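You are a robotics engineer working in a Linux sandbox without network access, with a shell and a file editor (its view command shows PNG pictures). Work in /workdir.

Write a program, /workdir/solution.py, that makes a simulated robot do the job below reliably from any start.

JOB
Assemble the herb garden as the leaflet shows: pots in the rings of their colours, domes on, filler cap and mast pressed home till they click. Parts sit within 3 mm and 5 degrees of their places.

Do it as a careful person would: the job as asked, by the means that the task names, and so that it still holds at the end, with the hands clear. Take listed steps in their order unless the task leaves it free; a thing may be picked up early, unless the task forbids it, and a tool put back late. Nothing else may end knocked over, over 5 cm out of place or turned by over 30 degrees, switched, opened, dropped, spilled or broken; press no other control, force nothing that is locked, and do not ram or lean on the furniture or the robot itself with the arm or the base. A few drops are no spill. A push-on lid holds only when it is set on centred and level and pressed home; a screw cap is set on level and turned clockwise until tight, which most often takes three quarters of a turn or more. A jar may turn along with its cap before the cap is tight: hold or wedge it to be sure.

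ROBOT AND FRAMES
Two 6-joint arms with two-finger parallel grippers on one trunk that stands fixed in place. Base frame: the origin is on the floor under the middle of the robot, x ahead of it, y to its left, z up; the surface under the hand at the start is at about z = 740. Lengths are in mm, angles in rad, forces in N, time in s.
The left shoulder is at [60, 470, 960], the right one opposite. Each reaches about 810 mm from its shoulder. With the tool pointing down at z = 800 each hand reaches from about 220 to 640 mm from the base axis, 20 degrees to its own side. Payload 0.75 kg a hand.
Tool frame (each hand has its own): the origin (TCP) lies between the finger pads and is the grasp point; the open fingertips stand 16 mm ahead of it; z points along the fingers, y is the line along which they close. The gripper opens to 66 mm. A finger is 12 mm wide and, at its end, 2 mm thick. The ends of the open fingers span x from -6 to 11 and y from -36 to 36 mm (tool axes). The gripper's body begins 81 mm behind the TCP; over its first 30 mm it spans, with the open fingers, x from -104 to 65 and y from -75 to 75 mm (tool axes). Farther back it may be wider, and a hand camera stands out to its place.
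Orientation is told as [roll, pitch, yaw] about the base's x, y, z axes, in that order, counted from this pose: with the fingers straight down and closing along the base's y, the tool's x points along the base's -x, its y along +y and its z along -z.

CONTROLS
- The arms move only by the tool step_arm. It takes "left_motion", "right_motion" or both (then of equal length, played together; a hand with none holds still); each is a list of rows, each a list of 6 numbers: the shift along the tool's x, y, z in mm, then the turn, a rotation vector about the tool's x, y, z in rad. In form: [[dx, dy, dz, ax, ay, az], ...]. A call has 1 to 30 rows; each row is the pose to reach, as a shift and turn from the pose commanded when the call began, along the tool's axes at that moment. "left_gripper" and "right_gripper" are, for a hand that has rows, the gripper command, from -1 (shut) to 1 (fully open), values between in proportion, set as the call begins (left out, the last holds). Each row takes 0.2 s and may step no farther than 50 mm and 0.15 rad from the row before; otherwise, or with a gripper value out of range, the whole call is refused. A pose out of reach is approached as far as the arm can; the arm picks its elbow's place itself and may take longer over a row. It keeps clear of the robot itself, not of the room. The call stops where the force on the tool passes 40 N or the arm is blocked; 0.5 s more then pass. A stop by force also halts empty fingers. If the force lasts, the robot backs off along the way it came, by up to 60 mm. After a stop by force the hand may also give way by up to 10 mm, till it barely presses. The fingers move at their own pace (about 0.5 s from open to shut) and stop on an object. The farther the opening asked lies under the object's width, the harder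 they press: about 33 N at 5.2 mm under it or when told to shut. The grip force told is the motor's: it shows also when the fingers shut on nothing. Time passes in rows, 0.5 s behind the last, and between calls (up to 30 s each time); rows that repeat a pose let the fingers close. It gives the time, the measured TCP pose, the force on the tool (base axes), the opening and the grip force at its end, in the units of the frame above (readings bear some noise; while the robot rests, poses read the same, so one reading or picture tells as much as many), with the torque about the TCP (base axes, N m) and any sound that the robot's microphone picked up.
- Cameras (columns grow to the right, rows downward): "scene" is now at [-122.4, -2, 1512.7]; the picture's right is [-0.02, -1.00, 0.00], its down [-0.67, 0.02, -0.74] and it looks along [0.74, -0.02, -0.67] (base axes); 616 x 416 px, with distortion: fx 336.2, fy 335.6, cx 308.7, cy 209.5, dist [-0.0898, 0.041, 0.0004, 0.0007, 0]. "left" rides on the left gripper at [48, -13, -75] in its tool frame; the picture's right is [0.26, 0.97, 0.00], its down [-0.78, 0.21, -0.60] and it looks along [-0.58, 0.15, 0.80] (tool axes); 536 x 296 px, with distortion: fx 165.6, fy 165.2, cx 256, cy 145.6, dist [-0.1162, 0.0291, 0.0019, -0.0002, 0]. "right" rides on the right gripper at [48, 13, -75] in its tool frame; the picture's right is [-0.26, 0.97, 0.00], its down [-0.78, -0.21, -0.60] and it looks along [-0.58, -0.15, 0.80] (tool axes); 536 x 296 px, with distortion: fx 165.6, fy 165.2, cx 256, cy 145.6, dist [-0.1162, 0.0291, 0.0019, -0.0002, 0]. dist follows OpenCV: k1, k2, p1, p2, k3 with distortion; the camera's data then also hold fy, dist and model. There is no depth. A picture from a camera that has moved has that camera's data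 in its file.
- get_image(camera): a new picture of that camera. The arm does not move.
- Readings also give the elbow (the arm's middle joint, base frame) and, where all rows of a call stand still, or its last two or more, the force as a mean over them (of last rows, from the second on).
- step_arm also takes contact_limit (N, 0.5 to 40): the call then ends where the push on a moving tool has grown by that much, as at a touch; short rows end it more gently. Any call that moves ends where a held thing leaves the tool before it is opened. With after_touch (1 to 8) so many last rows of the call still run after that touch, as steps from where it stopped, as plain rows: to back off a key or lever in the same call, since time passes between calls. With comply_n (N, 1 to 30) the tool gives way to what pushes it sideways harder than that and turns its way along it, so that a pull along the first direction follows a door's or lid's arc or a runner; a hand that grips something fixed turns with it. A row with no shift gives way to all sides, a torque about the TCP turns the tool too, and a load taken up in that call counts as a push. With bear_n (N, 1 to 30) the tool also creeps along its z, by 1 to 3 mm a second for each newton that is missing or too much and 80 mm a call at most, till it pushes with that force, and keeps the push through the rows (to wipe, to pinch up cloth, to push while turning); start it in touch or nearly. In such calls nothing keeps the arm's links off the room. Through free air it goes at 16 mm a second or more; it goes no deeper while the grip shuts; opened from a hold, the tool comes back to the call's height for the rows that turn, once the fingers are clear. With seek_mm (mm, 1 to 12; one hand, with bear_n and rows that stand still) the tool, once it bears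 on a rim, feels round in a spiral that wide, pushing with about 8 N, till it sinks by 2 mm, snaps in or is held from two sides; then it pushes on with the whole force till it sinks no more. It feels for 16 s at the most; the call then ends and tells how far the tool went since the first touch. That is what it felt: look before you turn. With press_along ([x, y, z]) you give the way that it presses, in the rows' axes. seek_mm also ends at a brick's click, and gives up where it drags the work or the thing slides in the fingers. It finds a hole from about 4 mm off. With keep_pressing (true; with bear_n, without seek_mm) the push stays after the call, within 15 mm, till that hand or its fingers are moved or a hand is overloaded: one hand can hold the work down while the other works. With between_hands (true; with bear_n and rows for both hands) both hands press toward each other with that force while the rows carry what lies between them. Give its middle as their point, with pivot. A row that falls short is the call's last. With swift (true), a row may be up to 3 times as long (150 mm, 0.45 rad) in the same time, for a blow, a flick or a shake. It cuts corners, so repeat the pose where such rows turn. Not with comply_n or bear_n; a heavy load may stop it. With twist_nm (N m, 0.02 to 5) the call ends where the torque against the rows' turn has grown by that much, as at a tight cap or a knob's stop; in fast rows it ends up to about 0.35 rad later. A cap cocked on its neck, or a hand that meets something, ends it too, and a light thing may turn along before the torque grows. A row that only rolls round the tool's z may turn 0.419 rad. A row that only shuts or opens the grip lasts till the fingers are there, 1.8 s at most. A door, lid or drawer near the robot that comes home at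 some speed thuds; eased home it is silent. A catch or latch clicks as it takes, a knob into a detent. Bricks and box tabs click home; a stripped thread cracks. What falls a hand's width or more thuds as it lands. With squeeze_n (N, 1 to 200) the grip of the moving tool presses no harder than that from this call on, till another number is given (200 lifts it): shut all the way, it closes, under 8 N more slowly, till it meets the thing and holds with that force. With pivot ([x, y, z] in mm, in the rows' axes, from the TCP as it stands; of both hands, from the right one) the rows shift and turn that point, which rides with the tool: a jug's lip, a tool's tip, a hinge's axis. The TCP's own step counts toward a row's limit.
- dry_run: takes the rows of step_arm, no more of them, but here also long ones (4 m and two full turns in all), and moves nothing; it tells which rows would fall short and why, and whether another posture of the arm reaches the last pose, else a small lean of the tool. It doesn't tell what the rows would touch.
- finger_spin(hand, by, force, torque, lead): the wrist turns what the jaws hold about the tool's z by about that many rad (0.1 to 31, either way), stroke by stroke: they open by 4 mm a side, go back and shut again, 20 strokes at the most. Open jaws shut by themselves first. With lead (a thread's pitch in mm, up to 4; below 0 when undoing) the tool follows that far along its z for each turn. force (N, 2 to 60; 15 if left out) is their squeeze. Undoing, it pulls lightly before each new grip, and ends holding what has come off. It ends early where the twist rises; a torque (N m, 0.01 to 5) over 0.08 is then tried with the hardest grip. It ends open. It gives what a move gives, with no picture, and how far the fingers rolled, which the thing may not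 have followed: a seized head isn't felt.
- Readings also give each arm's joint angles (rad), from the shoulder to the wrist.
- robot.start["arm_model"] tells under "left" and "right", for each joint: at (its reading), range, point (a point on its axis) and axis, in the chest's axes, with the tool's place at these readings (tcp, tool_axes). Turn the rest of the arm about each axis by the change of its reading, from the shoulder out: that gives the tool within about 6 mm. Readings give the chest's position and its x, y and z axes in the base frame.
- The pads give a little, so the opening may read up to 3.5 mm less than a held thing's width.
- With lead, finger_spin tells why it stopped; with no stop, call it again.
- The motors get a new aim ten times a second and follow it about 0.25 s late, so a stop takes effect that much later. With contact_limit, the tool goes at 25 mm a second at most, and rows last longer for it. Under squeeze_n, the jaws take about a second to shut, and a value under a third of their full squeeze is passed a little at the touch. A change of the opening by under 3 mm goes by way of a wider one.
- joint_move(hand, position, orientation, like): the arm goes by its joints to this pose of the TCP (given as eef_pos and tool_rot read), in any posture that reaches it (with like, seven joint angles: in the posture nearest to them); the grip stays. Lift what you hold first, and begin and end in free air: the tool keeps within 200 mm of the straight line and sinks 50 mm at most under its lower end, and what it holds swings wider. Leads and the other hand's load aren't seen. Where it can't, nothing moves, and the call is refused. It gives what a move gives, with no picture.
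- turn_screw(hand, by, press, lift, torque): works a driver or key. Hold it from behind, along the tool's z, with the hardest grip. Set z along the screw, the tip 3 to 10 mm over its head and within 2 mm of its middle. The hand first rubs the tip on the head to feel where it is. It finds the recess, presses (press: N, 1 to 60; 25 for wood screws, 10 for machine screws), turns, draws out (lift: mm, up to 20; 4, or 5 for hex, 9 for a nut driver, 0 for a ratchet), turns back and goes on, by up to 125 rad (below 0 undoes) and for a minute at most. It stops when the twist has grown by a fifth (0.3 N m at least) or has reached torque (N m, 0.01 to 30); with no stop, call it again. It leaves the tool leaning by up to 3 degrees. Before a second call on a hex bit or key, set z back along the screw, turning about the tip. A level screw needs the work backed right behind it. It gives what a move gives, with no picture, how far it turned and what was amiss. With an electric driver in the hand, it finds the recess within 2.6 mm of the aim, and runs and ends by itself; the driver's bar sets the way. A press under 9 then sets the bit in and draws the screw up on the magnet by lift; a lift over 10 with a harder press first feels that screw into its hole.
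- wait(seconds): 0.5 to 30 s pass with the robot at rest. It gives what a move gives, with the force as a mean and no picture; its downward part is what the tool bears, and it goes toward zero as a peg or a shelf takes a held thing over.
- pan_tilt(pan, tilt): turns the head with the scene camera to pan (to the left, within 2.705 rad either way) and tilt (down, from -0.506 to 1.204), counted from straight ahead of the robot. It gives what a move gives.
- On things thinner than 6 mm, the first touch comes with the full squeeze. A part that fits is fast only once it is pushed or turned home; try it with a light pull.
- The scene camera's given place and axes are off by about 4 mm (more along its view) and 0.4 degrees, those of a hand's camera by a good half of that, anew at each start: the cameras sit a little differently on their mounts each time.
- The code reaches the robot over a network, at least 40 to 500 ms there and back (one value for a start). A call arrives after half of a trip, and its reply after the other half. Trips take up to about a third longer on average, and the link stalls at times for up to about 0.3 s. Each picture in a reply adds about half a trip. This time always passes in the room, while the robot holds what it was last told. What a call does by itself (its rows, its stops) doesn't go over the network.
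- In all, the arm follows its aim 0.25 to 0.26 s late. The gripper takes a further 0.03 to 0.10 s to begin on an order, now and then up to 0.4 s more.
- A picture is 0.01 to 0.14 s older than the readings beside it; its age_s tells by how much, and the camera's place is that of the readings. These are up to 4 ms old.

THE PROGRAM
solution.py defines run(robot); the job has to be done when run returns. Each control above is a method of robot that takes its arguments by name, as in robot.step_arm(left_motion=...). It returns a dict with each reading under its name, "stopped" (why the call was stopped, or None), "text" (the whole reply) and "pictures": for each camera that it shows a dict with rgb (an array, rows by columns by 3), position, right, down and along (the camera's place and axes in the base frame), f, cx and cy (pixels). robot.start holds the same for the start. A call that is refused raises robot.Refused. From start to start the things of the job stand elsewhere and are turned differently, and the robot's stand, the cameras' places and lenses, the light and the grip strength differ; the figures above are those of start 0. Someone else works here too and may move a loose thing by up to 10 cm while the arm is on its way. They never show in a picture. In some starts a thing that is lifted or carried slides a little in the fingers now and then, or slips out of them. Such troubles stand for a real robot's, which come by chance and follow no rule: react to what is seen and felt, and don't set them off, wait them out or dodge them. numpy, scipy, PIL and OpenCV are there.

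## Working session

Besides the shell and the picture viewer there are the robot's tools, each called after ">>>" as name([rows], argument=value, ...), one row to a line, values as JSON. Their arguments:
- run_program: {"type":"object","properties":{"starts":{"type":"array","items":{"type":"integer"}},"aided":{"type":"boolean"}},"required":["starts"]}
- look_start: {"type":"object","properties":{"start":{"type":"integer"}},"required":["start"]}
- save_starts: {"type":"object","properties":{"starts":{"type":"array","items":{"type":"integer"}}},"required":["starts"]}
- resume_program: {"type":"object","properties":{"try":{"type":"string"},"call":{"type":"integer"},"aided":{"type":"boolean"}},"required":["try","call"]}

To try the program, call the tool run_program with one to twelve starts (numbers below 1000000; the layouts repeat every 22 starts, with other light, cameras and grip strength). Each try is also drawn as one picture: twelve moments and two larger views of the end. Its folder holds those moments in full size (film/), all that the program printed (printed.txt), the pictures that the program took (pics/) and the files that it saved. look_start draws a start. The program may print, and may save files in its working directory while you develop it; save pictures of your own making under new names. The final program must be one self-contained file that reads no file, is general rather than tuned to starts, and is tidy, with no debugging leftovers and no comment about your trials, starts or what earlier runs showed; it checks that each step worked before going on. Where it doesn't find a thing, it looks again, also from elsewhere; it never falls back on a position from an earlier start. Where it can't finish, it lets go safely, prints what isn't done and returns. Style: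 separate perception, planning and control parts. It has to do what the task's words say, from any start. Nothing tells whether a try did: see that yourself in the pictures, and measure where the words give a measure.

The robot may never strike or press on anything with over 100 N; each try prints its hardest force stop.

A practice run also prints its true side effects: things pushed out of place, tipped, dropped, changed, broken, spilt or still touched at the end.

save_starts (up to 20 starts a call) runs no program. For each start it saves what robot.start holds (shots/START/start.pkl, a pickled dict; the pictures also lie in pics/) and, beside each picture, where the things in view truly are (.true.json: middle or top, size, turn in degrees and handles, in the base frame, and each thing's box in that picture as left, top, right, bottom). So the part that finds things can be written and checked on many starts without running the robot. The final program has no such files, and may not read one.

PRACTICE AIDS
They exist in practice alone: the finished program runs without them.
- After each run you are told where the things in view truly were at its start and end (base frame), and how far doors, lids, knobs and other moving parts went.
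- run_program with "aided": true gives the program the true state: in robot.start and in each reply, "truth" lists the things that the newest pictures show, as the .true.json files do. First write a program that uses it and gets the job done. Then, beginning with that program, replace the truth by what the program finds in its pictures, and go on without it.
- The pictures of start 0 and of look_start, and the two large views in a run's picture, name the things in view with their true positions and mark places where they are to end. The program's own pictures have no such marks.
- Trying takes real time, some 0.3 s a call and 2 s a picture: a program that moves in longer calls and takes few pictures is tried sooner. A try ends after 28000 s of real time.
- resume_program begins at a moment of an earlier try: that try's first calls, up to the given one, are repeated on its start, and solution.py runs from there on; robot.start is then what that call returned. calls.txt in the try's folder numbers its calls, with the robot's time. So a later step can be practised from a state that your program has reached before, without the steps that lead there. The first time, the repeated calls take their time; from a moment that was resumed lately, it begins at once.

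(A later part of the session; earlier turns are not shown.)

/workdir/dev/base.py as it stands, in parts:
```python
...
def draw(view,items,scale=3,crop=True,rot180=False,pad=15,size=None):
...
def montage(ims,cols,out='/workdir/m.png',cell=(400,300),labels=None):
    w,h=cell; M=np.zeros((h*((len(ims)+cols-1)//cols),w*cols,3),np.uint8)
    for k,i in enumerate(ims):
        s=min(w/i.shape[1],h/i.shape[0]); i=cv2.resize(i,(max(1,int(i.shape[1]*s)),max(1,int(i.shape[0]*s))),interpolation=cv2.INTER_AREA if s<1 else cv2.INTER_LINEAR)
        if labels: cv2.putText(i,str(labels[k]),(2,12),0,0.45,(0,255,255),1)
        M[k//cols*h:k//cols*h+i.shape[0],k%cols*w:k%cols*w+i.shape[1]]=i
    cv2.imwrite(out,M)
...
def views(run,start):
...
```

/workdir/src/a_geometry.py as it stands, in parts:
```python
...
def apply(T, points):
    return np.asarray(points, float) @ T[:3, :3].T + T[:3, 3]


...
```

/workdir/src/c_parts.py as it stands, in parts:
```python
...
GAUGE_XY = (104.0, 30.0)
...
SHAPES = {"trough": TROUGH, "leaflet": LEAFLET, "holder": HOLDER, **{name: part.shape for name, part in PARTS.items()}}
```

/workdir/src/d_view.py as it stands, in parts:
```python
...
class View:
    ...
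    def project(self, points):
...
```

```bash
cd /workdir; awk '/== float:/{f=1} /== drawing/{f=0} f' runs/035_start370/log.txt | cut -c1-170 | head -70
```

```text
== float: call 27, t=62
v16 close_in float [ 0.08 0.34 -1.25 -0.21 0.36 -0.18] lean 19 float 0.95/140 | float 0.94/136 | float 0.93/134 | float 0.94/135
v17 holds float opening 8.7 tilt 0.8 slip [-0.45 -0.54 -0.58] 1.0 float 0.98/121
v18 off [ 0.24 0.49 32.23] rot [0.06 0.98 0.25] F [0.6, 1.9, 1.8] trough 0.92/175 | float 0.95/120 TRUE [ 0.93 -1.8 32. ] tilt 1
v19 off [-0.77 0.92 17.42] rot [-0.17 -0.12 -0.06] F [-1.0, -0.7, 1.1] trough 0.89/139 | float 0.97/121 TRUE [-1.06 -1.66 17. ] tilt 2
v20 off [ 1.89 -0.2 13.95] rot [-0.53 -0.1 0.03] F [1.1, 1.4, 0.5] trough 0.88/127 | float 0.94/118 TRUE [ 1.86 -2.86 13. ] tilt 2
v21 off [ 0.89 -0.59 15.31] rot [-0.4 0.03 0.01] F [-1.3, -1.3, 0.6] trough 0.88/131 | float 0.89/112 TRUE [ 0.86 -2.79 14. ] tilt 2
v22 off [ 1.47 -0.87 14.51] rot [-0.22 0.03 -0.02] F [1.2, 2.0, -0.1] trough 0.89/127 | float 0.91/115 TRUE [ 1.79 -3.86 13. ] tilt 1
v23 off [ 1.19 0.49 14.84] rot [-0.08 -0.04 -0.03] F [0.8, 0.8, 0.6] trough 0.90/135 | float 0.92/114 TRUE [ 1.93 -1.87 13. ] tilt 1
v24 off [ 1.98 -0.41 13.16] rot [-0.29 -0.18 -0.1 ] F [4.0, 4.4, 5.0] trough 0.88/125 | float 0.94/118 TRUE [ 1.86 -2.86 12. ] tilt 1
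v25 off [ 0.7 0.42 20.64] rot [ 0.2 0.04 -0.27] F [-3.7, -2.0, 0.2] trough 0.90/147 | float 0.95/118 TRUE [ 0.93 -1.8 19. ] tilt 1
v26 off [ 0.6 0.53 15.95] rot [0.11 0.23 0.12] F [-3.6, -1.9, 0.4] trough 0.90/138 | float 0.92/114 TRUE [ 0.93 -1.8 15. ] tilt 1
v27 off [-0.39 2.26 12.32] rot [-0.19 2.48 0.37] F [-2.6, -3.2, 8.6] trough 0.88/136 | float 0.95/119 TRUE [ 0.14 1.27 11. ] tilt 1
INSERT float False
v28 off [ 0.08 -0.79 19.14] rot [-0.1 0.77 0.23] F [1.7, 2.2, 0.4] trough 0.90/151 | float 0.88/110 TRUE [ 0.86 -2.79 18. ] tilt 1
v29 off [-2.28 5.32 12.99] rot [0.41 0.69 0.14] F [-0.1, -0.7, 8.2] trough 0.90/151 | float 0.94/117 TRUE [-1.71 3.4 12. ] tilt 1
INSERT float False
v30 off [-2.35 2.3 18.96] rot [0.1 0.25 0.05] F [1.7, 1.2, 0.9] trough 0.91/163 | float 0.95/119 TRUE [-1.99 -0.59 18. ] tilt 1
v31 off [ 1.41 0.21 12.49] rot [-0.38 0.32 -0.2 ] F [2.4, 2.3, 0.0] trough 0.89/140 | float 0.90/112 TRUE [ 1.86 -2.86 11. ] tilt 1
v32 off [ 0.76 -1.04 16.81] rot [-0. -0. -0.01] F [3.4, 1.8, -0.2] trough 0.90/151 | float 0.92/115 TRUE [ 0.79 -3.79 15. ] tilt 2
v33 off [-1.55 3. 12.45] rot [ 0.59 -1.42 0. ] F [-0.7, 0.9, 2.7] trough 0.90/147 | float 0.94/118 TRUE [-0.99 -0.66 11. ] tilt 2
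INSERT float False
v34 off [ 1.58 -2.53 22.83] rot [0.26 0.38 0.08] F [1.3, 2.0, -0.2] trough 0.91/164 | float 0.92/115 TRUE [ 2.72 -4.93 22. ] tilt 1
v35 off [ 0.85 -0.68 22.36] rot [ 0.55 -0.05 -0.16] F [1.1, 1.3, 1.2] trough 0.91/169 | float 0.92/115 TRUE [ 1.79 -3.86 21. ] tilt 1
v36 off [ 1.37 -0.58 20.12] rot [ 0.03 -0.25 0.19] F [-0.9, -0.7, 1.5] trough 0.90/160 | float 0.92/115 TRUE [ 1.79 -3.86 19. ] tilt 2
v37 off [ 2.87 -0.45 16.36] rot [-0.03 -0.02 0.19] F [-1.5, -1.2, 1.2] trough 0.91/152 | float 0.93/117 TRUE [ 2.86 -2.93 15. ] tilt 1
v38 off [ 2.74 0.01 16.53] rot [-0.04 -0.13 0.09] F [-1.2, 0.1, 0.9] trough 0.90/152 | float 0.92/115 TRUE [ 2.86 -2.93 15. ] tilt 1
v39 off [ 2.62 -1.49 15.85] rot [-0.23 -0.21 -0.2 ] F [0.8, 0.8, 0.1] trough 0.91/145 | float 0.87/110 TRUE [ 2.79 -3.93 15. ] tilt 1
v40 off [ 0.52 -1.19 11.65] rot [-0.24 6.36 1. ] F [-2.3, -3.6, 10.0] trough 0.90/151 | float 0.89/112 TRUE [ 1.07 0.2 10. ] tilt 6
INSERT float False
v41 off [-0.13 2.62 21.15] rot [ 0.41 0.58 -0.17] F [2.1, 0.7, 0.6] trough 0.90/174 | float 0.91/114 TRUE [ 0.07 0.27 20. ] tilt 1
v42 off [-2.08 3.8 19.02] rot [ 0.36 -0.18 0.03] F [0.9, 0.3, 2.0] trough 0.87/166 | float 0.92/117 TRUE [-0.92 0.34 18. ] tilt 2
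v43 off [-0.22 3.52 16.07] rot [-0.08 -0.3 -0.24] F [0.9, 1.0, 1.7] trough 0.89/165 | float 0.91/115 TRUE [ 0.07 0.27 15. ] tilt 2
v44 off [-0.61 2.63 12.82] rot [-0.35 0.36 -0. ] F [-2.5, -2.2, 0.9] trough 0.91/167 | float 0.89/113 TRUE [-0.92 0.34 11. ] tilt 1
v45 off [ 1.87 1.99 14.11] rot [-0.5 0.09 -0.07] F [1.4, 1.1, 0.8] trough 0.90/163 | float 0.89/112 TRUE [ 2. -0.87 12. ] tilt 1
v46 off [ 1.51 0.83 13.03] rot [-0.39 0.29 -0.18] F [2.2, 3.6, 0.4] trough 0.90/163 | float 0.90/113 TRUE [ 1.93 -1.87 11. ] tilt 1
v47 off [-0.12 2.58 12.82] rot [-0.32 0.69 0.27] F [-1.9, -1.0, 9.2] trough 0.90/164 | float 0.86/109 TRUE [ 0.07 0.27 11. ] tilt 1
INSERT float False
v48 off [ 2.8 -0.24 21.57] rot [-0.21 0.2 -0.35] F [2.4, 1.4, -0.6] trough 0.89/173 | float 0.89/112 TRUE [ 2.86 -2.93 20. ] tilt 1
v49 off [-0.89 0.27 21.97] rot [ 0.44 -0.17 -0.14] F [1.7, 0.8, 2.0] trough 0.89/174 | float 0.95/120 TRUE [-0.13 -2.72 21. ] tilt 1
v50 off [ 0. -0.04 17.79] rot [-0.08 -0.02 0.13] F [-0.5, -0.5, 1.4] trough 0.91/174 | float 0.94/119 TRUE [ 0.86 -2.79 16. ] tilt 1
v51 off [-0.17 -2.02 13.51] rot [-0.29 0.33 0.24] F [-1.6, -1.7, 1.6] trough 0.89/154 | float 0.90/114 TRUE [-0.27 -4.72 12. ] tilt 1
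v52 off [-0.5 -2.08 14.07] rot [-0.18 0.19 -0.15] F [-0.8, -0.1, 1.1] trough 0.87/150 | float 0.94/119 TRUE [-0.27 -4.72 13. ] tilt 1
v53 off [ 1.63 -0.13 14.13] rot [-0.02 0.19 -0.11] F [-0.9, 0.8, 0.9] trough 0.91/166 | float 0.95/120 TRUE [ 1.86 -2.86 13. ] tilt 1
v54 off [ 2.18 -0.11 13.71] rot [-0.23 -0.02 0.1 ] F [1.4, 2.3, 1.4] trough 0.90/162 | float 0.90/114 TRUE [ 2.86 -2.93 12. ] tilt 1
v55 off [ 0.73 -0.5 15.89] rot [-0.03 0.14 -0.07] F [-2.3, -2.0, 0.4] trough 0.87/163 | float 0.94/119 TRUE [ 0.86 -2.79 14. ] tilt 1
v56 off [-0.68 0.56 15.65] rot [ 0.27 -0.13 0.07] F [-1.8, -3.0, 1.5] trough 0.89/164 | float 0.94/119 TRUE [-0.07 -1.73 14. ] tilt 1
v57 off [-0.6 2.28 1.54] rot [-0.05 -0.38 0.3 ] F [-1.9, -3.3, 4.2] trough 0.85/130 | float 0.81/102 TRUE [ 0. -0.73 0. ] tilt 1
INSERT float True
v58 seated [-0.45 1.45 0.47 -0.58 -0.25 0. ] trough 0.93/212 | float 0.86/116
```

```bash
cd /workdir; awk '/== green dome:/{f=1} /== yellow dome/{f=0} f' runs/035_start364/log.txt | sed 's/trough.*dome/dome/' | cut -c1-150 | head -40;  awk '/== mast:/{f=1} /== pressing mast/{f=0} f' runs/035_start364/log.txt | sed 's/trough[^|]*|//' | cut -c1-150 | head -60
```

```text
== green dome: call 244, t=422
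v110 close_in green dome [ 1.05 -0.79 -1.1 -0.34 -0.04 -0.31] lean 26 green dome 0.77/76 | green dome 0.71/66 | green dome 0.69/67
v111 holds green dome opening 45.3 tilt 0.3 slip [ 0. -0.19 -0.31] 0.3 green dome 0.81/79
v112 off [ 1.53 2.58 26.08] rot [ 0.98 -0.19 -0.25] F [-0.2, 0.5, 2.1] dome 0.74/81 TRUE [ 2.1 2.8 25.8] tilt 2
v113 off [-0.26 2.24 16.68] rot [ 0.44 -0.24 0.05] F [-4.0, -7.4, -0.2] dome 0.74/81 TRUE [ 0.26 2.01 15.8 ] tilt 1
v114 off [-2.32 0.94 11.75] rot [ 0.09 0.12 -0.03] F [-4.4, -7.7, -0.6] dome 0.74/79 TRUE [-2.5 0.84 10.8 ] tilt 1
v115 off [-2.72 0.69 11. ] rot [ 0.41 0.1 -0.03] F [3.8, 5.9, -1.0] dome 0.74/79 TRUE [-2.5 0.84 10.8 ] tilt 1
v116 off [0.63 1.19 8.19] rot [-0.31 -0.11 0.03] F [4.8, 6.5, -1.2] dome 0.74/81 TRUE [0.65 1.09 7.8 ] tilt 1
v117 off [-4.95 2.33 7.56] rot [ 0.8 -0.49 0.05] F [5.1, 7.1, 0.9] dome 0.74/79 TRUE [-4.59 3.21 6.8 ] tilt 1
INSERT green dome False
v118 off [ 0.25 -0.43 17.72] rot [-0.12 0.26 0.5 ] F [5.3, 6.7, -1.3] dome 0.73/79 TRUE [ 0.12 -0.22 16.8 ] tilt 0
v119 off [-1.37 -0.62 18.49] rot [0.16 0.21 0.35] F [0.7, 0.4, -1.3] dome 0.71/77 TRUE [-1.19 0.31 17.8 ] tilt 0
v120 off [-2.02 0.41 17.44] rot [ 0.45 -0.04 0.2 ] F [2.8, 6.7, -0.4] dome 0.71/77 TRUE [-1.58 1.23 16.8 ] tilt 1
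v121 off [-1.4 -0.19 14.64] rot [ 0.47 -0.16 0.07] F [3.9, 5.4, -0.3] dome 0.74/80 TRUE [-1.19 0.31 13.8 ] tilt 1
v122 off [-0.03 -0.42 14.4 ] rot [ 0.3 -0.16 0.17] F [0.1, -0.7, -0.8] dome 0.74/80 TRUE [ 0.12 -0.22 13.8 ] tilt 1
v123 off [-4.6 4.18 7.4 ] rot [ 0.82 -1.05 0.29] F [5.5, 7.8, 4.5] dome 0.76/76 TRUE [-5.37 5.05 6.8 ] tilt 1
INSERT green dome False
v124 off [ 4.13 -1.15 7.62] rot [-1.29 0.43 0.09] F [3.4, 4.7, -1.5] dome 0.78/80 TRUE [2.89 0.95 7.8 ] tilt 1
v125 off [ 0.33 -0.2 9.47] rot [-0.23 0.08 0.17] F [3.3, 5.3, -1.1] dome 0.78/85 TRUE [-0.66 1.62 9.8 ] tilt 0
v126 off [-2.85 0.95 0.44] rot [ 0.9 -0.3 0.19] F [4.6, 7.4, -1.7] dome 0.84/66 TRUE [-3.28 2.68 0.8 ] tilt 0
INSERT green dome True
v127 off [-1.65 -0.19 5.47] rot [-0.09 0.17 0.03] F [-3.4, -6.5, -1.2] dome 0.80/63 TRUE [-2.89 1.76 4.8 ] tilt 1
v128 off [-2.61 1.02 4.16] rot [ 0.29 -0.32 0.24] F [4.1, 7.1, -0.2] dome 0.84/66 TRUE [-3.28 2.68 3.8 ] tilt 0
v129 off [-2.1 -0.1 3.02] rot [0.34 0.01 0.19] F [3.9, 6.6, 0.4] dome 0.80/63 TRUE [-2.89 1.76 2.8 ] tilt 0
v130 off [-1.97 0.02 3.25] rot [ 0.39 -0.01 0.19] F [2.6, 3.5, 0.4] dome 0.85/67 TRUE [-2.89 1.76 2.8 ] tilt 0
v131 off [-2.18 1.01 3.48] rot [ 0.35 -0.25 0.18] F [1.8, 2.2, -0.6] dome 0.84/66 TRUE [-3.28 2.68 3.8 ] tilt 0
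v132 off [-1.98 0.72 3.86] rot [ 0.24 -0.19 0.16] F [-2.7, -4.6, -2.2] dome 0.85/67 TRUE [-2.89 1.76 3.8 ] tilt 0
v133 off [-2.19 0.7 4.16] rot [ 0.26 -0.13 0.14] F [1.5, 2.3, -0.5] dome 0.84/67 TRUE [-2.89 1.76 3.8 ] tilt 0
v134 off [-2.56 0.7 4.29] rot [ 0.3 -0.14 0.15] F [0.9, 1.4, 0.1] dome 0.84/66 TRUE [-3.28 2.68 3.8 ] tilt 0
v135 off [-2.81 0.73 4.3 ] rot [ 0.37 -0.18 0.16] F [1.5, 1.6, 1.0] dome 0.82/65 TRUE [-4.2 2.29 3.8 ] tilt 0
v136 off [-2.48 0.06 4.14] rot [0.23 0.1 0.05] F [-1.7, -3.3, -0.7] dome 0.81/64 TRUE [-3.81 1.37 3.8 ] tilt 0
v137 off [-2.56 0.11 4.17] rot [0.26 0.06 0.07] F [-2.1, -4.7, 0.2] dome 0.81/64 TRUE [-3.81 1.37 3.8 ] tilt 0
v138 off [-2.52 0.06 3.07] rot [ 0.32 -0.07 0.1 ] F [1.5, 1.9, 1.8] dome 0.81/64 TRUE [-3.81 1.37 2.8 ] tilt 0
v139 seated [-1.91 -0.03 0.43 0.09 0.38 -0. ] dome 0.86/71
== mast: call 401, t=665
v182 close_in mast [-0.32 0.91 0.2 -0.11 -0.33 -0.4 ] lean 40 holder 0.99/82 | mast 0.85/92 | mast 0.81/102 | mast 0.75/90
v183 holds mast opening 14.9 tilt 0.5 slip [24.96 -0.48 22.18] 1.0 mast 0.36/58 | mast 0.39/64 | mast 0.72/62 | mast 0.72/61 | mast 0.74/63 | mast 0.7
v184 holds mast opening 14.9 tilt 0.7 slip [-0.11 -0.03 -0.08] 0.6 mast 0.80/66 | mast 0.78/67 | mast 0.76/64 | mast 0.47/30
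v185 holds mast opening 14.9 tilt 1.6 slip [ 0.13 0.22 -0.32] 1.7 mast 0.73/65 | mast 0.68/62 | mast 0.69/63 | mast 0.22/29
v186 off [ 2.22 -3.85 71.04] rot [-0.87 0.49 0.49] F [-0.2, -0.7, -0.1]  mast 0.85/164 TRUE [ 5.62 -0.85 70. ] tilt 3
v187 off [10.66 -1.73 68.81] rot [-3.21 -0.11 0.85] F [0.6, -0.8, -0.5]  mast 0.78/169 | mast 0.79/166 TRUE [ 5.62 -0.85 69. ] tilt 3
v188 holds mast opening 14.9 tilt 1.4 slip [ 0.25 0. -0.13] 1.0 mast 0.86/78
v189 off [-0.15 2.36 59.47] rot [-0.27 0.06 -0.2 ] F [1.8, 1.5, 0.5]  mast 0.82/178 TRUE [ 0.52 3.51 59. ] tilt 0
v190 off [-0.12 2.38 55.94] rot [-0.22 -0.09 0.02] F [2.0, 1.2, 1.0]  mast 0.82/180 TRUE [ 0.52 3.51 55. ] tilt 0
v191 off [ 2.55 -1.97 49.62] rot [-0.64 0.23 -0.18] F [3.0, 2.2, 2.0]  mast 0.77/168 | mast 0.77/169 TRUE [ 2.08 -0.18 50. ] tilt 1
v192 off [ 0.8 1.58 55.61] rot [-0.29 0.01 -0.21] F [3.5, 3.2, 0.7]  mast 0.83/181 TRUE [ 0.91 2.58 55. ] tilt 0
v193 off [ 2.57 0.72 53.11] rot [-0.48 0.17 -0.22] F [3.8, 2.1, 1.0]  mast 0.80/175 TRUE [ 2.22 2.05 52. ] tilt 0
v194 off [ 0.59 -1.37 55.07] rot [-0.07 0.22 0.34] F [3.5, 4.0, 0.3]  mast 0.83/179 TRUE [ 0.77 0.35 54. ] tilt 0
v195 off [ 3.24 -0.08 52.82] rot [-0.43 0.06 -0.07] F [5.3, 4.3, 0.0]  mast 0.83/179 TRUE [ 3. 0.21 51. ] tilt 0
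v196 off [-1.2 0.6 61.8] rot [ 0.4 -0.32 0. ] F [3.7, 2.5, 1.6]  mast 0.84/181 TRUE [ 0.77 0.35 60. ] tilt 1
v197 off [-1.52 0.82 61.18] rot [ 0.49 -0.27 0.25] F [2.2, 2.4, 1.1]  mast 0.84/176 TRUE [ 0.38 1.27 59. ] tilt 1
v198 off [-0.77 1.27 58.51] rot [ 0.37 -0.25 -0.13] F [2.2, 1.9, 0.3]  mast 0.86/184 TRUE [ 1.3 1.66 56. ] tilt 1
v199 off [ 0.23 1.4 55.29] rot [ 0.13 -0.62 -0.48] F [0.4, 0.4, 0.5]  mast 0.89/185 TRUE [ 1.69 0.74 55. ] tilt 1
v200 holds mast opening 14.9 tilt 1.4 slip [-0.26 -0.05 0.48] 1.9 mast 0.77/75 | mast 0.73/69 | mast 0.78/72 | mast 0.31/41
v201 off [-2.05 2.39 49.29] rot [-0.48 -0.44 -0.18] F [1.3, 1.1, 6.3]  mast 0.91/182 TRUE [-2.25 2.33 50. ] tilt 1
INSERT mast False
v202 off [ 0.98 1. 57.91] rot [-0.31 -0.05 0.05] F [3.5, 3.1, 0.9]  mast 0.91/178 TRUE [ 0.38 1.27 59. ] tilt 1
v203 off [-0.94 0.11 53.47] rot [ 0.09 -0.02 -0.24] F [1.7, 0.4, -0.2]  mast 0.89/181 TRUE [-0.54 0.88 56. ] tilt 1
v204 off [ 0.04 -0.69 60.21] rot [0.01 0.13 0.3 ] F [0.3, 1.6, -0.2]  mast 0.89/176 TRUE [-0.15 -0.04 62. ] tilt 1
v205 off [-1.54 -0.93 61.4 ] rot [0.46 0.28 0.2 ] F [0.6, 0.8, -0.3]  mast 0.79/171 | mast 0.77/169 TRUE [ 0.77 0.35 62. ] tilt 1
v206 off [-1.33 0.44 61.41] rot [ 0.3 -0.08 -0.13] F [1.8, 2.3, 2.1]  mast 0.79/171 | mast 0.78/171 TRUE [ 0.38 1.27 62. ] tilt 1
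v207 off [ 0.68 -1.65 58.05] rot [0.1 0.2 0.16] F [3.0, 2.6, -0.1]  mast 0.79/175 | mast 0.79/174 TRUE [ 1.16 -0.57 58. ] tilt 1
v208 off [ 1.43 -2.45 56.89] rot [0.02 0.22 0.04] F [2.2, 1.2, 0.6]  mast 0.91/183 TRUE [ 2.47 -1.1 57. ] tilt 1
v209 off [ 2.27 -2.44 52.86] rot [-0.11 0.1 -0.03] F [1.4, 2.5, 0.0]  mast 0.93/189 TRUE [ 2.47 -1.1 54. ] tilt 0
v210 off [-0.25 -0.51 59.61] rot [ 0.22 -0.11 0.22] F [1.3, 1.4, -0.2]  mast 0.89/181 TRUE [ 0.77 0.35 61. ] tilt 1
v211 off [ 0.72 -0.46 59.39] rot [ 0.15 -0.09 0.09] F [1.6, 1.3, -0.7]  mast 0.81/173 TRUE [ 1.69 0.74 60. ] tilt 0
v212 holds mast opening 14.8 tilt 2.2 slip [ 0.06 -0.02 -0.33] 0.4 mast 0.84/75
v213 off [-1.88 2.2 49.43] rot [ 0.82 -0.4 -0.25] F [0.9, 1.0, 2.0]  mast 0.85/177 TRUE [ 0.38 1.27 49. ] tilt 1
INSERT mast False
v214 off [-2.34 0.63 68.68] rot [ 0.56 -0.11 0.04] F [2.1, 1.2, 1.5]  mast 0.84/178 TRUE [-0.54 0.88 69. ] tilt 1
v215 off [-0.48 -1.76 62.45] rot [ 0.16 -0.1 -0.02] F [2.0, 1.2, 1.3]  mast 0.82/172 TRUE [ 0.24 -0.96 62. ] tilt 0
v216 off [ 0.53 -0.44 59.51] rot [ 0.18 -0.05 0.13] F [0.5, 1.7, 0.9]  mast 0.81/174 TRUE [ 1.16 -0.57 59. ] tilt 0
v217 off [ 0.99 -0.74 57.29] rot [ 0.07 -0.05 0.03] F [0.6, 0.5, 1.8]  mast 0.92/186 TRUE [ 2.08 -0.18 57. ] tilt 0
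v218 holds mast opening 14.8 tilt 1.9 slip [ 0.16 0.09 -0.39] 0.3 mast 0.71/71 | mast 0.71/71 | mast 0.72/71 | mast 0.29/38
v219 off [ 2.42 1.37 43.27] rot [-0.46 -0.35 -0.34] F [1.1, 0.5, 1.7]  mast 0.91/178 TRUE [ 1.69 0.74 42. ] tilt 0
v220 holds mast opening 14.8 tilt 1.5 slip [-0.12 -0.02 0.13] 0.8 mast 0.72/72 | mast 0.71/70 | mast 0.73/72 | mast 0.32/47
v221 off [ 1.21 1.13 30.83] rot [-0.27 -0.17 -0.35] F [-0.5, 1.2, 0.6]  mast 0.77/165 | mast 0.77/166 TRUE [ 0.38 1.27 29. ] tilt 0
v222 holds mast opening 14.8 tilt 3.2 slip [ 0.09 -0.45 -0.98] 1.5 mast 0.67/63 | mast 0.73/63 | mast 0.67/60 | mast 0.32/44
v223 off [ 0.73 0.61 13.33] rot [-0.01 0.09 -0.38] F [0.5, 1.0, 1.5]  mast 0.87/158 TRUE [ 0.38 1.27 11. ] tilt 0
INSERT mast True
[491 step_arm] ['heard: snap']
PRESS 13.3 12 moved [ -1.82 -1.12 -12.74] F [-3.4, -5.2, 3.8] shut
```

```bash
cd /workdir; grep -l "left the tool" runs/0[23]*/log.txt | while read f; do d=$(dirname $f); for n in $(grep -o "^\[[0-9]* step_arm\].*left the tool" $f | grep -o "^\[[0-9]*" | tr -d '['); do r=$(basename $d | cut -c1-3); s=$(basename $d | sed 's/.*start//'); echo "$d $n: $(cd dev; python calls.py $((10#$r)) $s $((n-1)) $((n+2)) 2>/dev/null | grep -o 'op [0-9.]*\|wait' | tr '\n' ' ')"; done; done; cat dev/calls.py
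```

```text
runs/022_start102 427: 
runs/028_start323 130: 
runs/031_start329 157: op 53.8 op 0.0 wait wait 
runs/035_start369 408: op 0.0 wait wait 
import sys,pickle,numpy as np
np.set_printoptions(precision=2,suppress=True,linewidth=220)
run,start,a,b=map(int,sys.argv[1:5])
L=pickle.load(open(f'/workdir/runs/{run:03d}_start{start}/log.pkl','rb'))
off=int(sys.argv[5]) if len(sys.argv)>5 else 0
for i,c in enumerate(L['calls'],1+off):
    if a<=i<=b:
        o=c['out']; s=[k for k in ('left','right') if k+'_motion' in c['args']]
        if c['name']!='step_arm': print(i,c['name'],c['args']); continue
        s=s[0]; m=np.array(c['args'][s+'_motion'])
        print(i,s,len(m),'last',m[-1],'g',c['args'].get(s+'_gripper'),'pos',o[s+'_eef_pos'],'rot',o[s+'_tool_rot'],'F',o[s+'_contact_force'],'op',o[s+'_opening'],o.get('heard') or '',o.get('stopped') or '')
```

```bash
cd /workdir/dev; python vf.py 35 370 26 57 58 all >/dev/null; cat vf.py
```

```text
# vf.py run start idx... [crop-part] : draws the last fit of each thing in those views
from base import *
run,start=int(sys.argv[1]),int(sys.argv[2]); V=views(run,start); ims=[];lab=[]
idx=[int(a) for a in sys.argv[3:] if a.lstrip('-').isdigit()]; opt=[a for a in sys.argv[3:] if not a.lstrip('-').isdigit()]
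for i in idx:
    v=V[i]; last={}
    for n,T,s,c,p in v.e.get('fits',[]): last[n]=T
    items=[(SHAPES[n],T) for n,T in last.items() if not opt or opt[0]=='all' or n in opt[0].split(',')]
    ims.append(draw(v,items,scale=5,rot180=False,crop=bool(opt) and opt[0]!='all')); lab.append(f'{i} {v.hand}')
    if 'raw' in opt:
        o=[Outline(v,s,T).pixels for s,T in items]; a=np.vstack(o); lo=((a.min(0)-15).clip(0)*5).astype(int); hi=((a.max(0)+15)*5).astype(int)
        ims.append(cv2.resize((255*(v.rgb/255)**0.6).astype(np.uint8),None,fx=5,fy=5,interpolation=cv2.INTER_CUBIC)[lo[1]:hi[1],lo[0]:hi[0],::-1].copy()); lab.append('raw')
n=len(ims); cols=1 if n==1 else 2 if n<=6 else 3 if n<=9 else 4
montage(ims,cols,cell=(1600//cols,int(1600//cols*0.62)),labels=lab)
```

View /workdir/m.png

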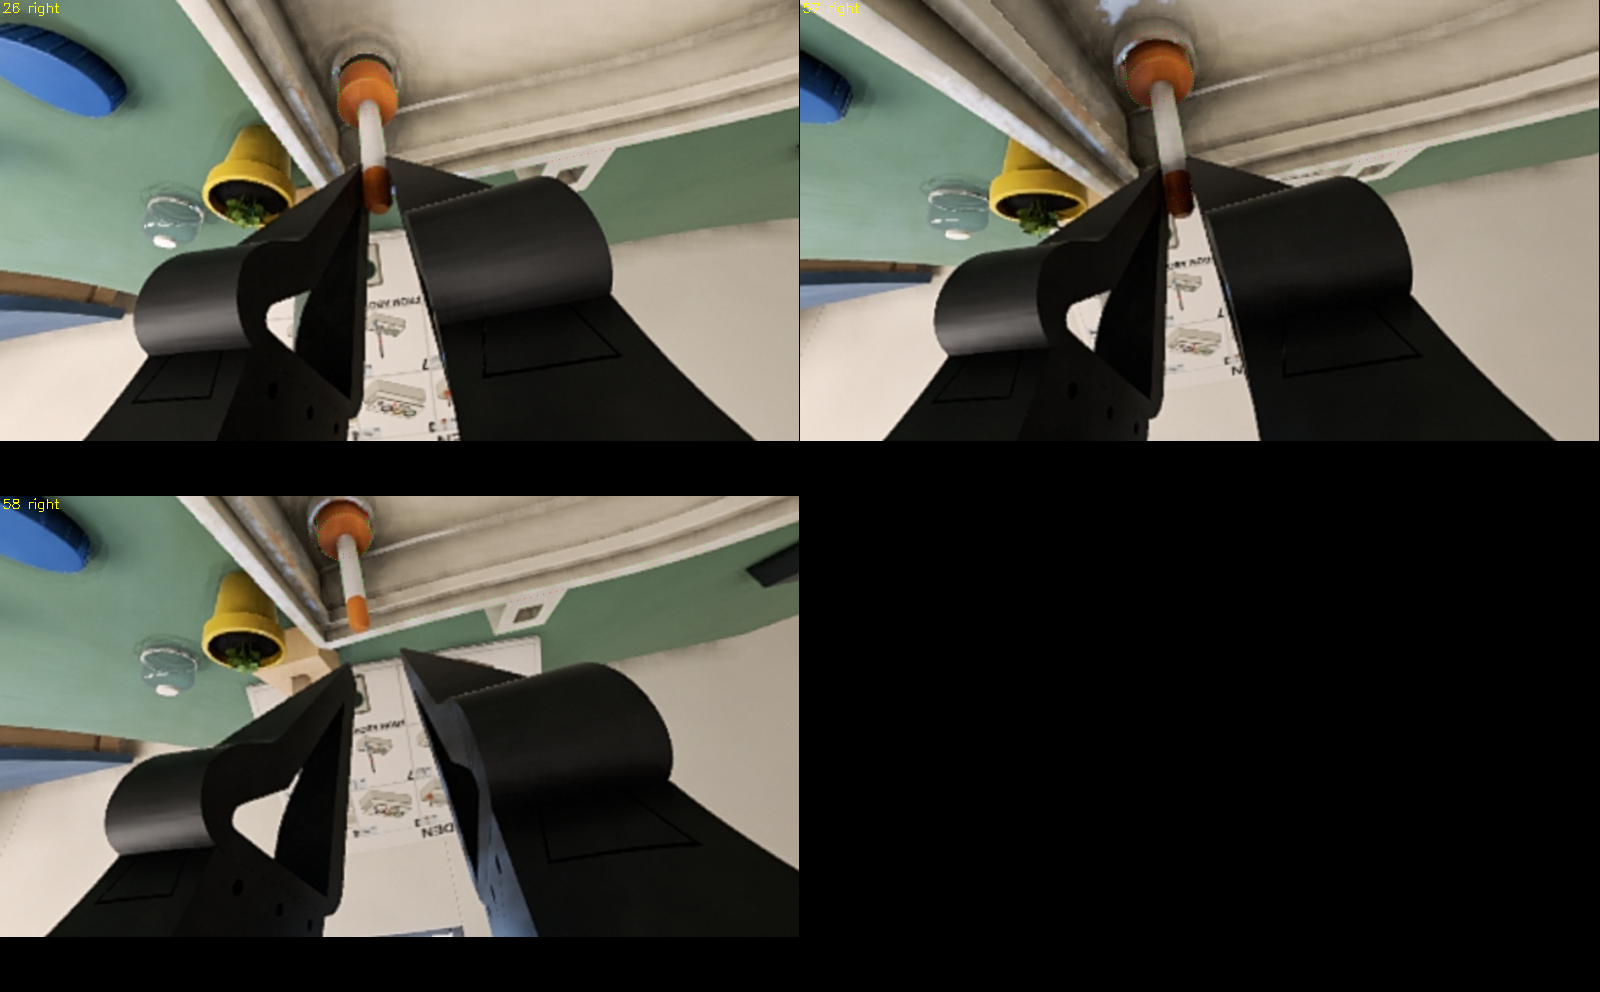

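```bash
cd /workdir/dev; cat > z2.py <<'E'
# z2.py run start idx... : zoom on the float and its guide ring
from base import *
run,start=int(sys.argv[1]),int(sys.argv[2]); V=views(run,start); ims=[];lab=[]
for i in map(int,sys.argv[3:]):
    v=V[i]; last={n:T for n,T,s,c,p in v.e.get('fits',[])}
    S=12
    im=draw(v,[(SHAPES[n],T) for n,T in last.items()],scale=S,rot180=False,crop=False)
    c=v.project(apply(last['trough'],np.array([[*GAUGE_XY,22.]])))
    c=(c[0] if isinstance(c,tuple) else c)[0]
    x0,y0=np.maximum((c-(35,28))*S,0).astype(int)
    ims.append(im[y0:y0+56*S,x0:x0+70*S].copy()); lab.append(str(i))
montage(ims,2,cell=(800,640),labels=lab)
E
python z2.py 35 370 26 57; grep -n "def draw" -A22 base.py
```

```text
4:def draw(view,items,scale=3,crop=True,rot180=False,pad=15,size=None):
5-    im=cv2.resize(view.rgb.astype(np.uint8),None,fx=scale,fy=scale,interpolation=cv2.INTER_CUBIC)[:,:,::-1].copy()
6-    allp=[]
7-    for shape,T in items:
8-        o=Outline(view,shape,T)
9-        if not len(o): continue
10-        d,c=o.match(1.5)
11-        for p,dd,cc in zip(o.pixels,d,c):
12-            cv2.circle(im,tuple(np.rint((p+0.5)*scale-0.5).astype(int)),1,(0,255,0) if cc>0.15 and abs(dd)<0.9 else (0,0,255),-1)
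13-        allp.append(o.pixels)
14-    if crop and allp:
15-        a=np.vstack(allp); lo=((a.min(0)-pad).clip(0)*scale).astype(int); hi=((a.max(0)+pad)*scale).astype(int)
16-        im=im[lo[1]:hi[1],lo[0]:hi[0]]
17-    if rot180: im=im[::-1,::-1].copy()
18-    return im
19-def montage(ims,cols,out='/workdir/m.png',cell=(400,300),labels=None):
20-    w,h=cell; M=np.zeros((h*((len(ims)+cols-1)//cols),w*cols,3),np.uint8)
21-    for k,i in enumerate(ims):
22-        s=min(w/i.shape[1],h/i.shape[0]); i=cv2.resize(i,(max(1,int(i.shape[1]*s)),max(1,int(i.shape[0]*s))),interpolation=cv2.INTER_AREA if s<1 else cv2.INTER_LINEAR)
23-        if labels: cv2.putText(i,str(labels[k]),(2,12),0,0.45,(0,255,255),1)
24-        M[k//cols*h:k//cols*h+i.shape[0],k%cols*w:k%cols*w+i.shape[1]]=i
25-    cv2.imwrite(out,M)
26-def wrap(angle, period=2 * np.pi): return (angle + period / 2) % period - period / 2
```

View /workdir/m.png

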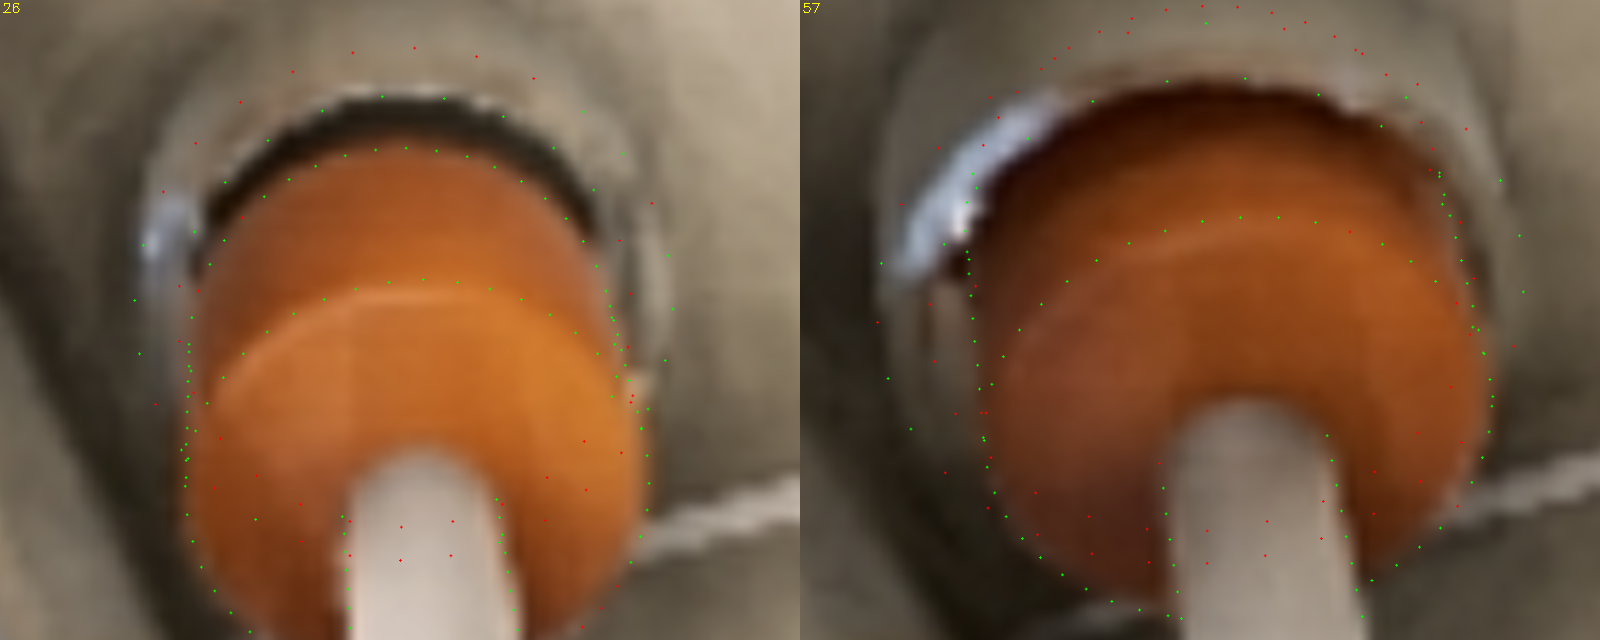

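```bash
cd /workdir/dev; cp -r ../src ../src_run035; cat sub.py; cat ../src/g_routes.py; sed -n 1,62p ../src/f_kinematics.py
```

```text
def sub(f,a,b):
    f='/workdir/src/'+f if '/' not in f else f
    s=open(f).read(); assert s.count(a)==1,(f,a,s.count(a)); open(f,'w').write(s.replace(a,b))
def between(f,a,b,new):
    """replace from the start of a up to (not including) b; b=None: to the end"""
    f='/workdir/src/'+f if '/' not in f else f
    s=open(f).read(); assert s.count(a)==1,(f,a,s.count(a)); i=s.index(a); j=len(s) if b is None else s.index(b,i+1); open(f,'w').write(s[:i]+new+s[j:])


REACH = 597.0
EASY_REACH = 575.0
CRUISE_Z = TABLE_Z + 125
ROUTE_MARGIN = 30.0


def bearing(side, point):
    return float(np.arctan2(*(point[:2] - SHOULDER[side][:2])[::-1]))


def stretch(side, tool):
    return norm(tool[:3, 3] - HAND * tool[:3, 2] - SHOULDER[side])


def posture(side, tool, near=np.array([0.0, 0, 1.5, 0, 1.2, 0]), spare=1.0):
    """Joint angles for the pose that keep some reserve (spare from 0 to 1) to the arm's limits, or None."""
    wrist = tool[:3, 3] - HAND * tool[:3, 2] - SHOULDER[side]
    if not 250 + 30 * spare < norm(wrist) < REACH + 7 * (1 - spare) or norm(wrist[:2]) < 170 + 30 * spare:
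        return None
    q = joint_angles(side, tool, near)
    if q is None or abs(q[4]) < 0.1 * spare or np.minimum(q - JOINT_LOW, JOINT_HIGH - q).min() < 0.03 * spare:
        return None
    return q


def drawn_in(side, tool, limit=EASY_REACH, least=0.0):
    """The pose, shifted level toward the shoulder as far as it takes to reach it."""
    wrist = tool[:3, 3] - HAND * tool[:3, 2] - SHOULDER[side]
    excess = norm(wrist[:2]) - np.sqrt(max(limit ** 2 - wrist[2] ** 2, 1.0))
    return shifted(tool, -max(excess, least) * unit(wrist * (1, 1, 0)))


def viewpoint(side, target, distance, heading, lean, spin=0.0):
    """A tool pose whose camera has the target in the clear, ahead of the fingers."""
    tool = leaning((0, 0, 0), heading, lean, spin)
    camera = np.array([48, 13 if side == "right" else -13, -75])
    return drawn_in(side, shifted(tool, target - apply(tool, camera + distance * (rot(-Y * 18 * DEG) @ Z))))


def straight(start, goal, step=25.0):
    """The poses after the start on the straight way to the goal."""
    twist = twist_between(start, goal)
    count = int(max(1, np.ceil(norm(twist[:3]) / step), np.ceil(norm(twist[3:]) / (0.004 * step))))
    return [nudged(start, twist * k / count) for k in range(1, count + 1)]


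def follow(side, q, poses, spare=1.0):
    """The joint angles that go through the poses without a jump, or None."""
    path = []
    for tool in poses:
        following = posture(side, tool, q, spare)
        if following is None or np.abs(following - q).max() > 0.45:
            return None
        path.append(q := following)
    return path


def finger_points():
    lines = [((x0, y0, 15.6), (x1, y1, z1)) for x0, x1, z1 in ((-3, -25, -52), (3.6, 0, -48), (9.5, 21, -40))
             for y0, y1 in ((0, 5.5), (3.2, 26.5))]
    blade = np.vstack([np.linspace(a, b, 9) for a, b in lines])
    return np.vstack([blade, lattice((-20, 3, 26), (7, 26.5), (-55, -70))])


FINGER_POINTS = finger_points()
HAND_BALLS = np.array([(x, y, -96, 17) for x in (-25, 0, 25) for y in np.linspace(-60, 60, 6)]
                      + [(48, y, -86, 19) for y in (-13, 13)]
                      + [(x, y, z, 20) for x in (-55, -85) for y in (-12, 12) for z in (-100, -130)]
                      + [(0, 0, -140, 45), (0, 0, -195, 45)], float)


def arm_balls(side, q, opening, cargo=None):
    """Rows of x, y, z and radius that cover the arm and its cargo (points in the tool frame)."""
    tool, points, _ = chain(side, q)
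    finger = FINGER_POINTS + Y * opening / 2
    dots = np.vstack([finger, finger * (1, -1, 1)] + ([] if cargo is None else [cargo]))
    links = np.vstack([np.linspace(points[1], points[2], 5)[1:], np.linspace(points[2], points[3], 6)])
    return np.vstack([np.c_[apply(tool, dots), np.zeros(len(dots))],
                      np.c_[apply(tool, HAND_BALLS[:, :3]), HAND_BALLS[:, 3]],
                      np.c_[links, np.full(len(links), 42.0)]])


def clearance(things, centres, radii=0.0):
    """How far each ball is from the posed shapes, up to 50 mm."""
    radii = np.broadcast_to(radii, len(centres))
    gap = np.full(len(centres), 50.0)
    for shape, T in things:
        (low, high), local = shape.bounds, apply(inv(T), centres)
        near = np.flatnonzero(np.maximum.reduce([*(low - local).T, *(local - high).T]) < radii + 50)
        if len(near):
            distance = np.min([solid.distance(local[near]) for solid in shape.solids], axis=0)
            gap[near] = np.minimum(gap[near], distance - radii[near])
    return gap


class Room:
    """What an arm must keep clear of: the table, its own stand, posed shapes and the other arm."""

    def __init__(self, things, other_arm):
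        self.things = things + [(STAND, np.eye(4))]
        self.other_arm = other_arm[other_arm[:, 3] > 0]

    def gaps(self, balls):
        """The least clearance of each set of balls."""
        balls = np.asarray(balls)
        centres, radii = balls[..., :3].reshape(-1, 3), balls[..., 3].ravel()
        apart = (cdist(centres, self.other_arm[:, :3]) - self.other_arm[:, 3]).min(1) - 15
        gap = np.minimum(clearance(self.things, centres, radii), np.minimum(apart, centres[:, 2] - TABLE_Z) - radii)
        return gap.reshape(len(balls), -1).min(1)


def leg(side, q, last):
    """Joint angles on to the last: on the straight way, or by the joints where the wrist would turn over on it."""
    path = follow(side, q, straight(chain(side, q)[0], chain(side, last)[0]), 0.5)
    if path is None or not np.allclose(path[-1], last):
        path = list(np.linspace(q, last, 2 + int(np.abs(last - q).max() / 0.07))[1:])
    return path


def route(side, q, goal, room, opening, cargo):
    """Joint angles along a way to the goal that keeps clear of the room, or None."""
    start, last = chain(side, q)[0], posture(side, goal, spare=0.5)
    if last is None:
        return None
    near = norm((goal - start)[:2, 3]) < 60
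    ways = [[last]] if near or min(start[2, 3], goal[2, 3]) > CRUISE_Z else []
    lifts = [(rise, back) for rise in (0, 40, 80, 130, 200, 280) for back in (0, 60, 140)]
    for rise, back in sorted(lifts, key=lambda lift: lift[0] + 1.5 * lift[1]):
        height = min(max(start[2, 3], goal[2, 3], 0 if near else CRUISE_Z) + rise, 1120)
        above = [posture(side, drawn_in(side, lifted(T, max(height - T[2, 3], 0)), REACH - 10, back), like, 0.5)
                 for T, like in ((start, q), (goal, last))]
        ways += [[above[1], last], [above[0], last], above + [last]]
    ends = [arm_balls(side, end, opening, cargo) for end in (q, last)]
    first_gap, last_gap = room.gaps(ends)
    best, least_lack = None, 0.6
    for way in ways:
        if any(stop is None for stop in way):
            continue
        path = [q]
        for stop in way:
            path += leg(side, path[-1], stop)
        dense = np.array([p for a, b in zip(path, path[1:]) for p in ((a + b) / 2, b)])
        balls = np.array([arm_balls(side, p, opening, cargo) for p in dense])
        tips = balls[:, 0, :3]
        near_start = first_gap - 2 + 0.15 * np.linalg.norm(tips - ends[0][0, :3], axis=1)
        near_goal = last_gap - 2 + 0.15 * np.linalg.norm(tips - ends[1][0, :3], axis=1)
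        wanted = np.minimum(ROUTE_MARGIN, np.minimum(near_start, near_goal))
        lack = ((wanted - room.gaps(balls)) / np.maximum(wanted, 4.0)).max()
        if lack <= 0:
            return path[1:]
        if lack < least_lack:
            best, least_lack = path[1:], lack
    return best


# ======================================================================
# Planning
# ======================================================================

SHOULDER = {"left": np.array([60.0, 470.0, 960.0]), "right": np.array([60.0, -470.0, 960.0])}
UPPER_ARM = np.array([60.0, 0.0, 300.0])
FOREARM = 300.0
HAND = 200.0
FLANGE = np.array([[0.0, 0, 1], [0, 1, 0], [-1, 0, 0]])
JOINT_LOW = np.array([-3.05, -1.81, 0.035, -3.05, -1.83, -3.05])
JOINT_HIGH = np.array([3.05, 1.22, 3.10, 3.05, 2.19, 3.05])


def chain(side, q):
    """The tool's pose, and each joint's point and axis, at the joint angles q."""
    hand = 1.0 if side == "right" else -1.0
    steps = ((hand * Z, 0.0, 0 * X), (Y, 0.0, UPPER_ARM), (Y, -np.pi / 2, FOREARM * X),
             (hand * X, 0.0, 0 * X), (Y, 0.0, 0 * X), (hand * X, 0.0, HAND * X))
    place, turn, points, axes = SHOULDER[side], np.eye(3), [], []
    for angle, (axis, zero, link) in zip(q, steps):
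        points.append(place)
        axes.append(turn @ axis)
        turn = turn @ rot(axis * (angle + zero))
        place = place + turn @ link
    return pose(place, turn @ FLANGE), np.array(points), np.array(axes)


def arm_jacobian(side, q):
    tool, points, axes = chain(side, q)
    return np.vstack([np.cross(axes, tool[:3, 3] - points).T, axes.T])


def joint_angles(side, tool, near):
    """The joint angles nearest to `near` that reach the pose, or None."""
    hand = 1.0 if side == "right" else -1.0
    wrist = tool[:3, 3] - HAND * tool[:3, 2] - SHOULDER[side]
    upper, span = norm(UPPER_ARM), norm(wrist)
    if not 100 < span < upper + FOREARM:
        return None
    crook = np.arctan2(UPPER_ARM[0], UPPER_ARM[2])
    bend = np.arccos((span ** 2 - upper ** 2 - FOREARM ** 2) / (2 * upper * FOREARM))
    lean = np.arctan2(norm(wrist[:2]), wrist[2]) - np.arctan2(FOREARM * np.sin(bend), upper + FOREARM * np.cos(bend))
    heading = np.arctan2(wrist[1], wrist[0])
    m = (rot(Z * heading) @ rot(Y * (lean + bend - np.pi / 2))).T @ tool[:3, :3] @ FLANGE.T
    options = [np.array([hand * heading, lean - crook, bend + crook,
                         hand * np.arctan2(flip * m[1, 0], -flip * m[2, 0]),
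                         flip * np.arccos(np.clip(m[0, 0], -1, 1)),
                         hand * np.arctan2(flip * m[0, 1], flip * m[0, 2])]) for flip in (1, -1)]
    q = min(options, key=lambda option: norm(option - near))
    return q if (q > JOINT_LOW).all() and (q < JOINT_HIGH).all() else None


def gravity_torque(side, q):
    """Roughly what each joint bears (N m) of the arm's weight."""
    tool, points, axes = chain(side, q)
    weights = ((2, points[1:3].mean(0), 8.0), (3, points[2:4].mean(0), 8.0), (6, apply(tool, (-15, 0, -115)), 7.0))
    torque = np.zeros(6)
    for carriers, place, newtons in weights:
        torque[:carriers] += (np.cross(place - points, -Z * newtons) * axes).sum(1)[:carriers] / 1000
    return torque
```

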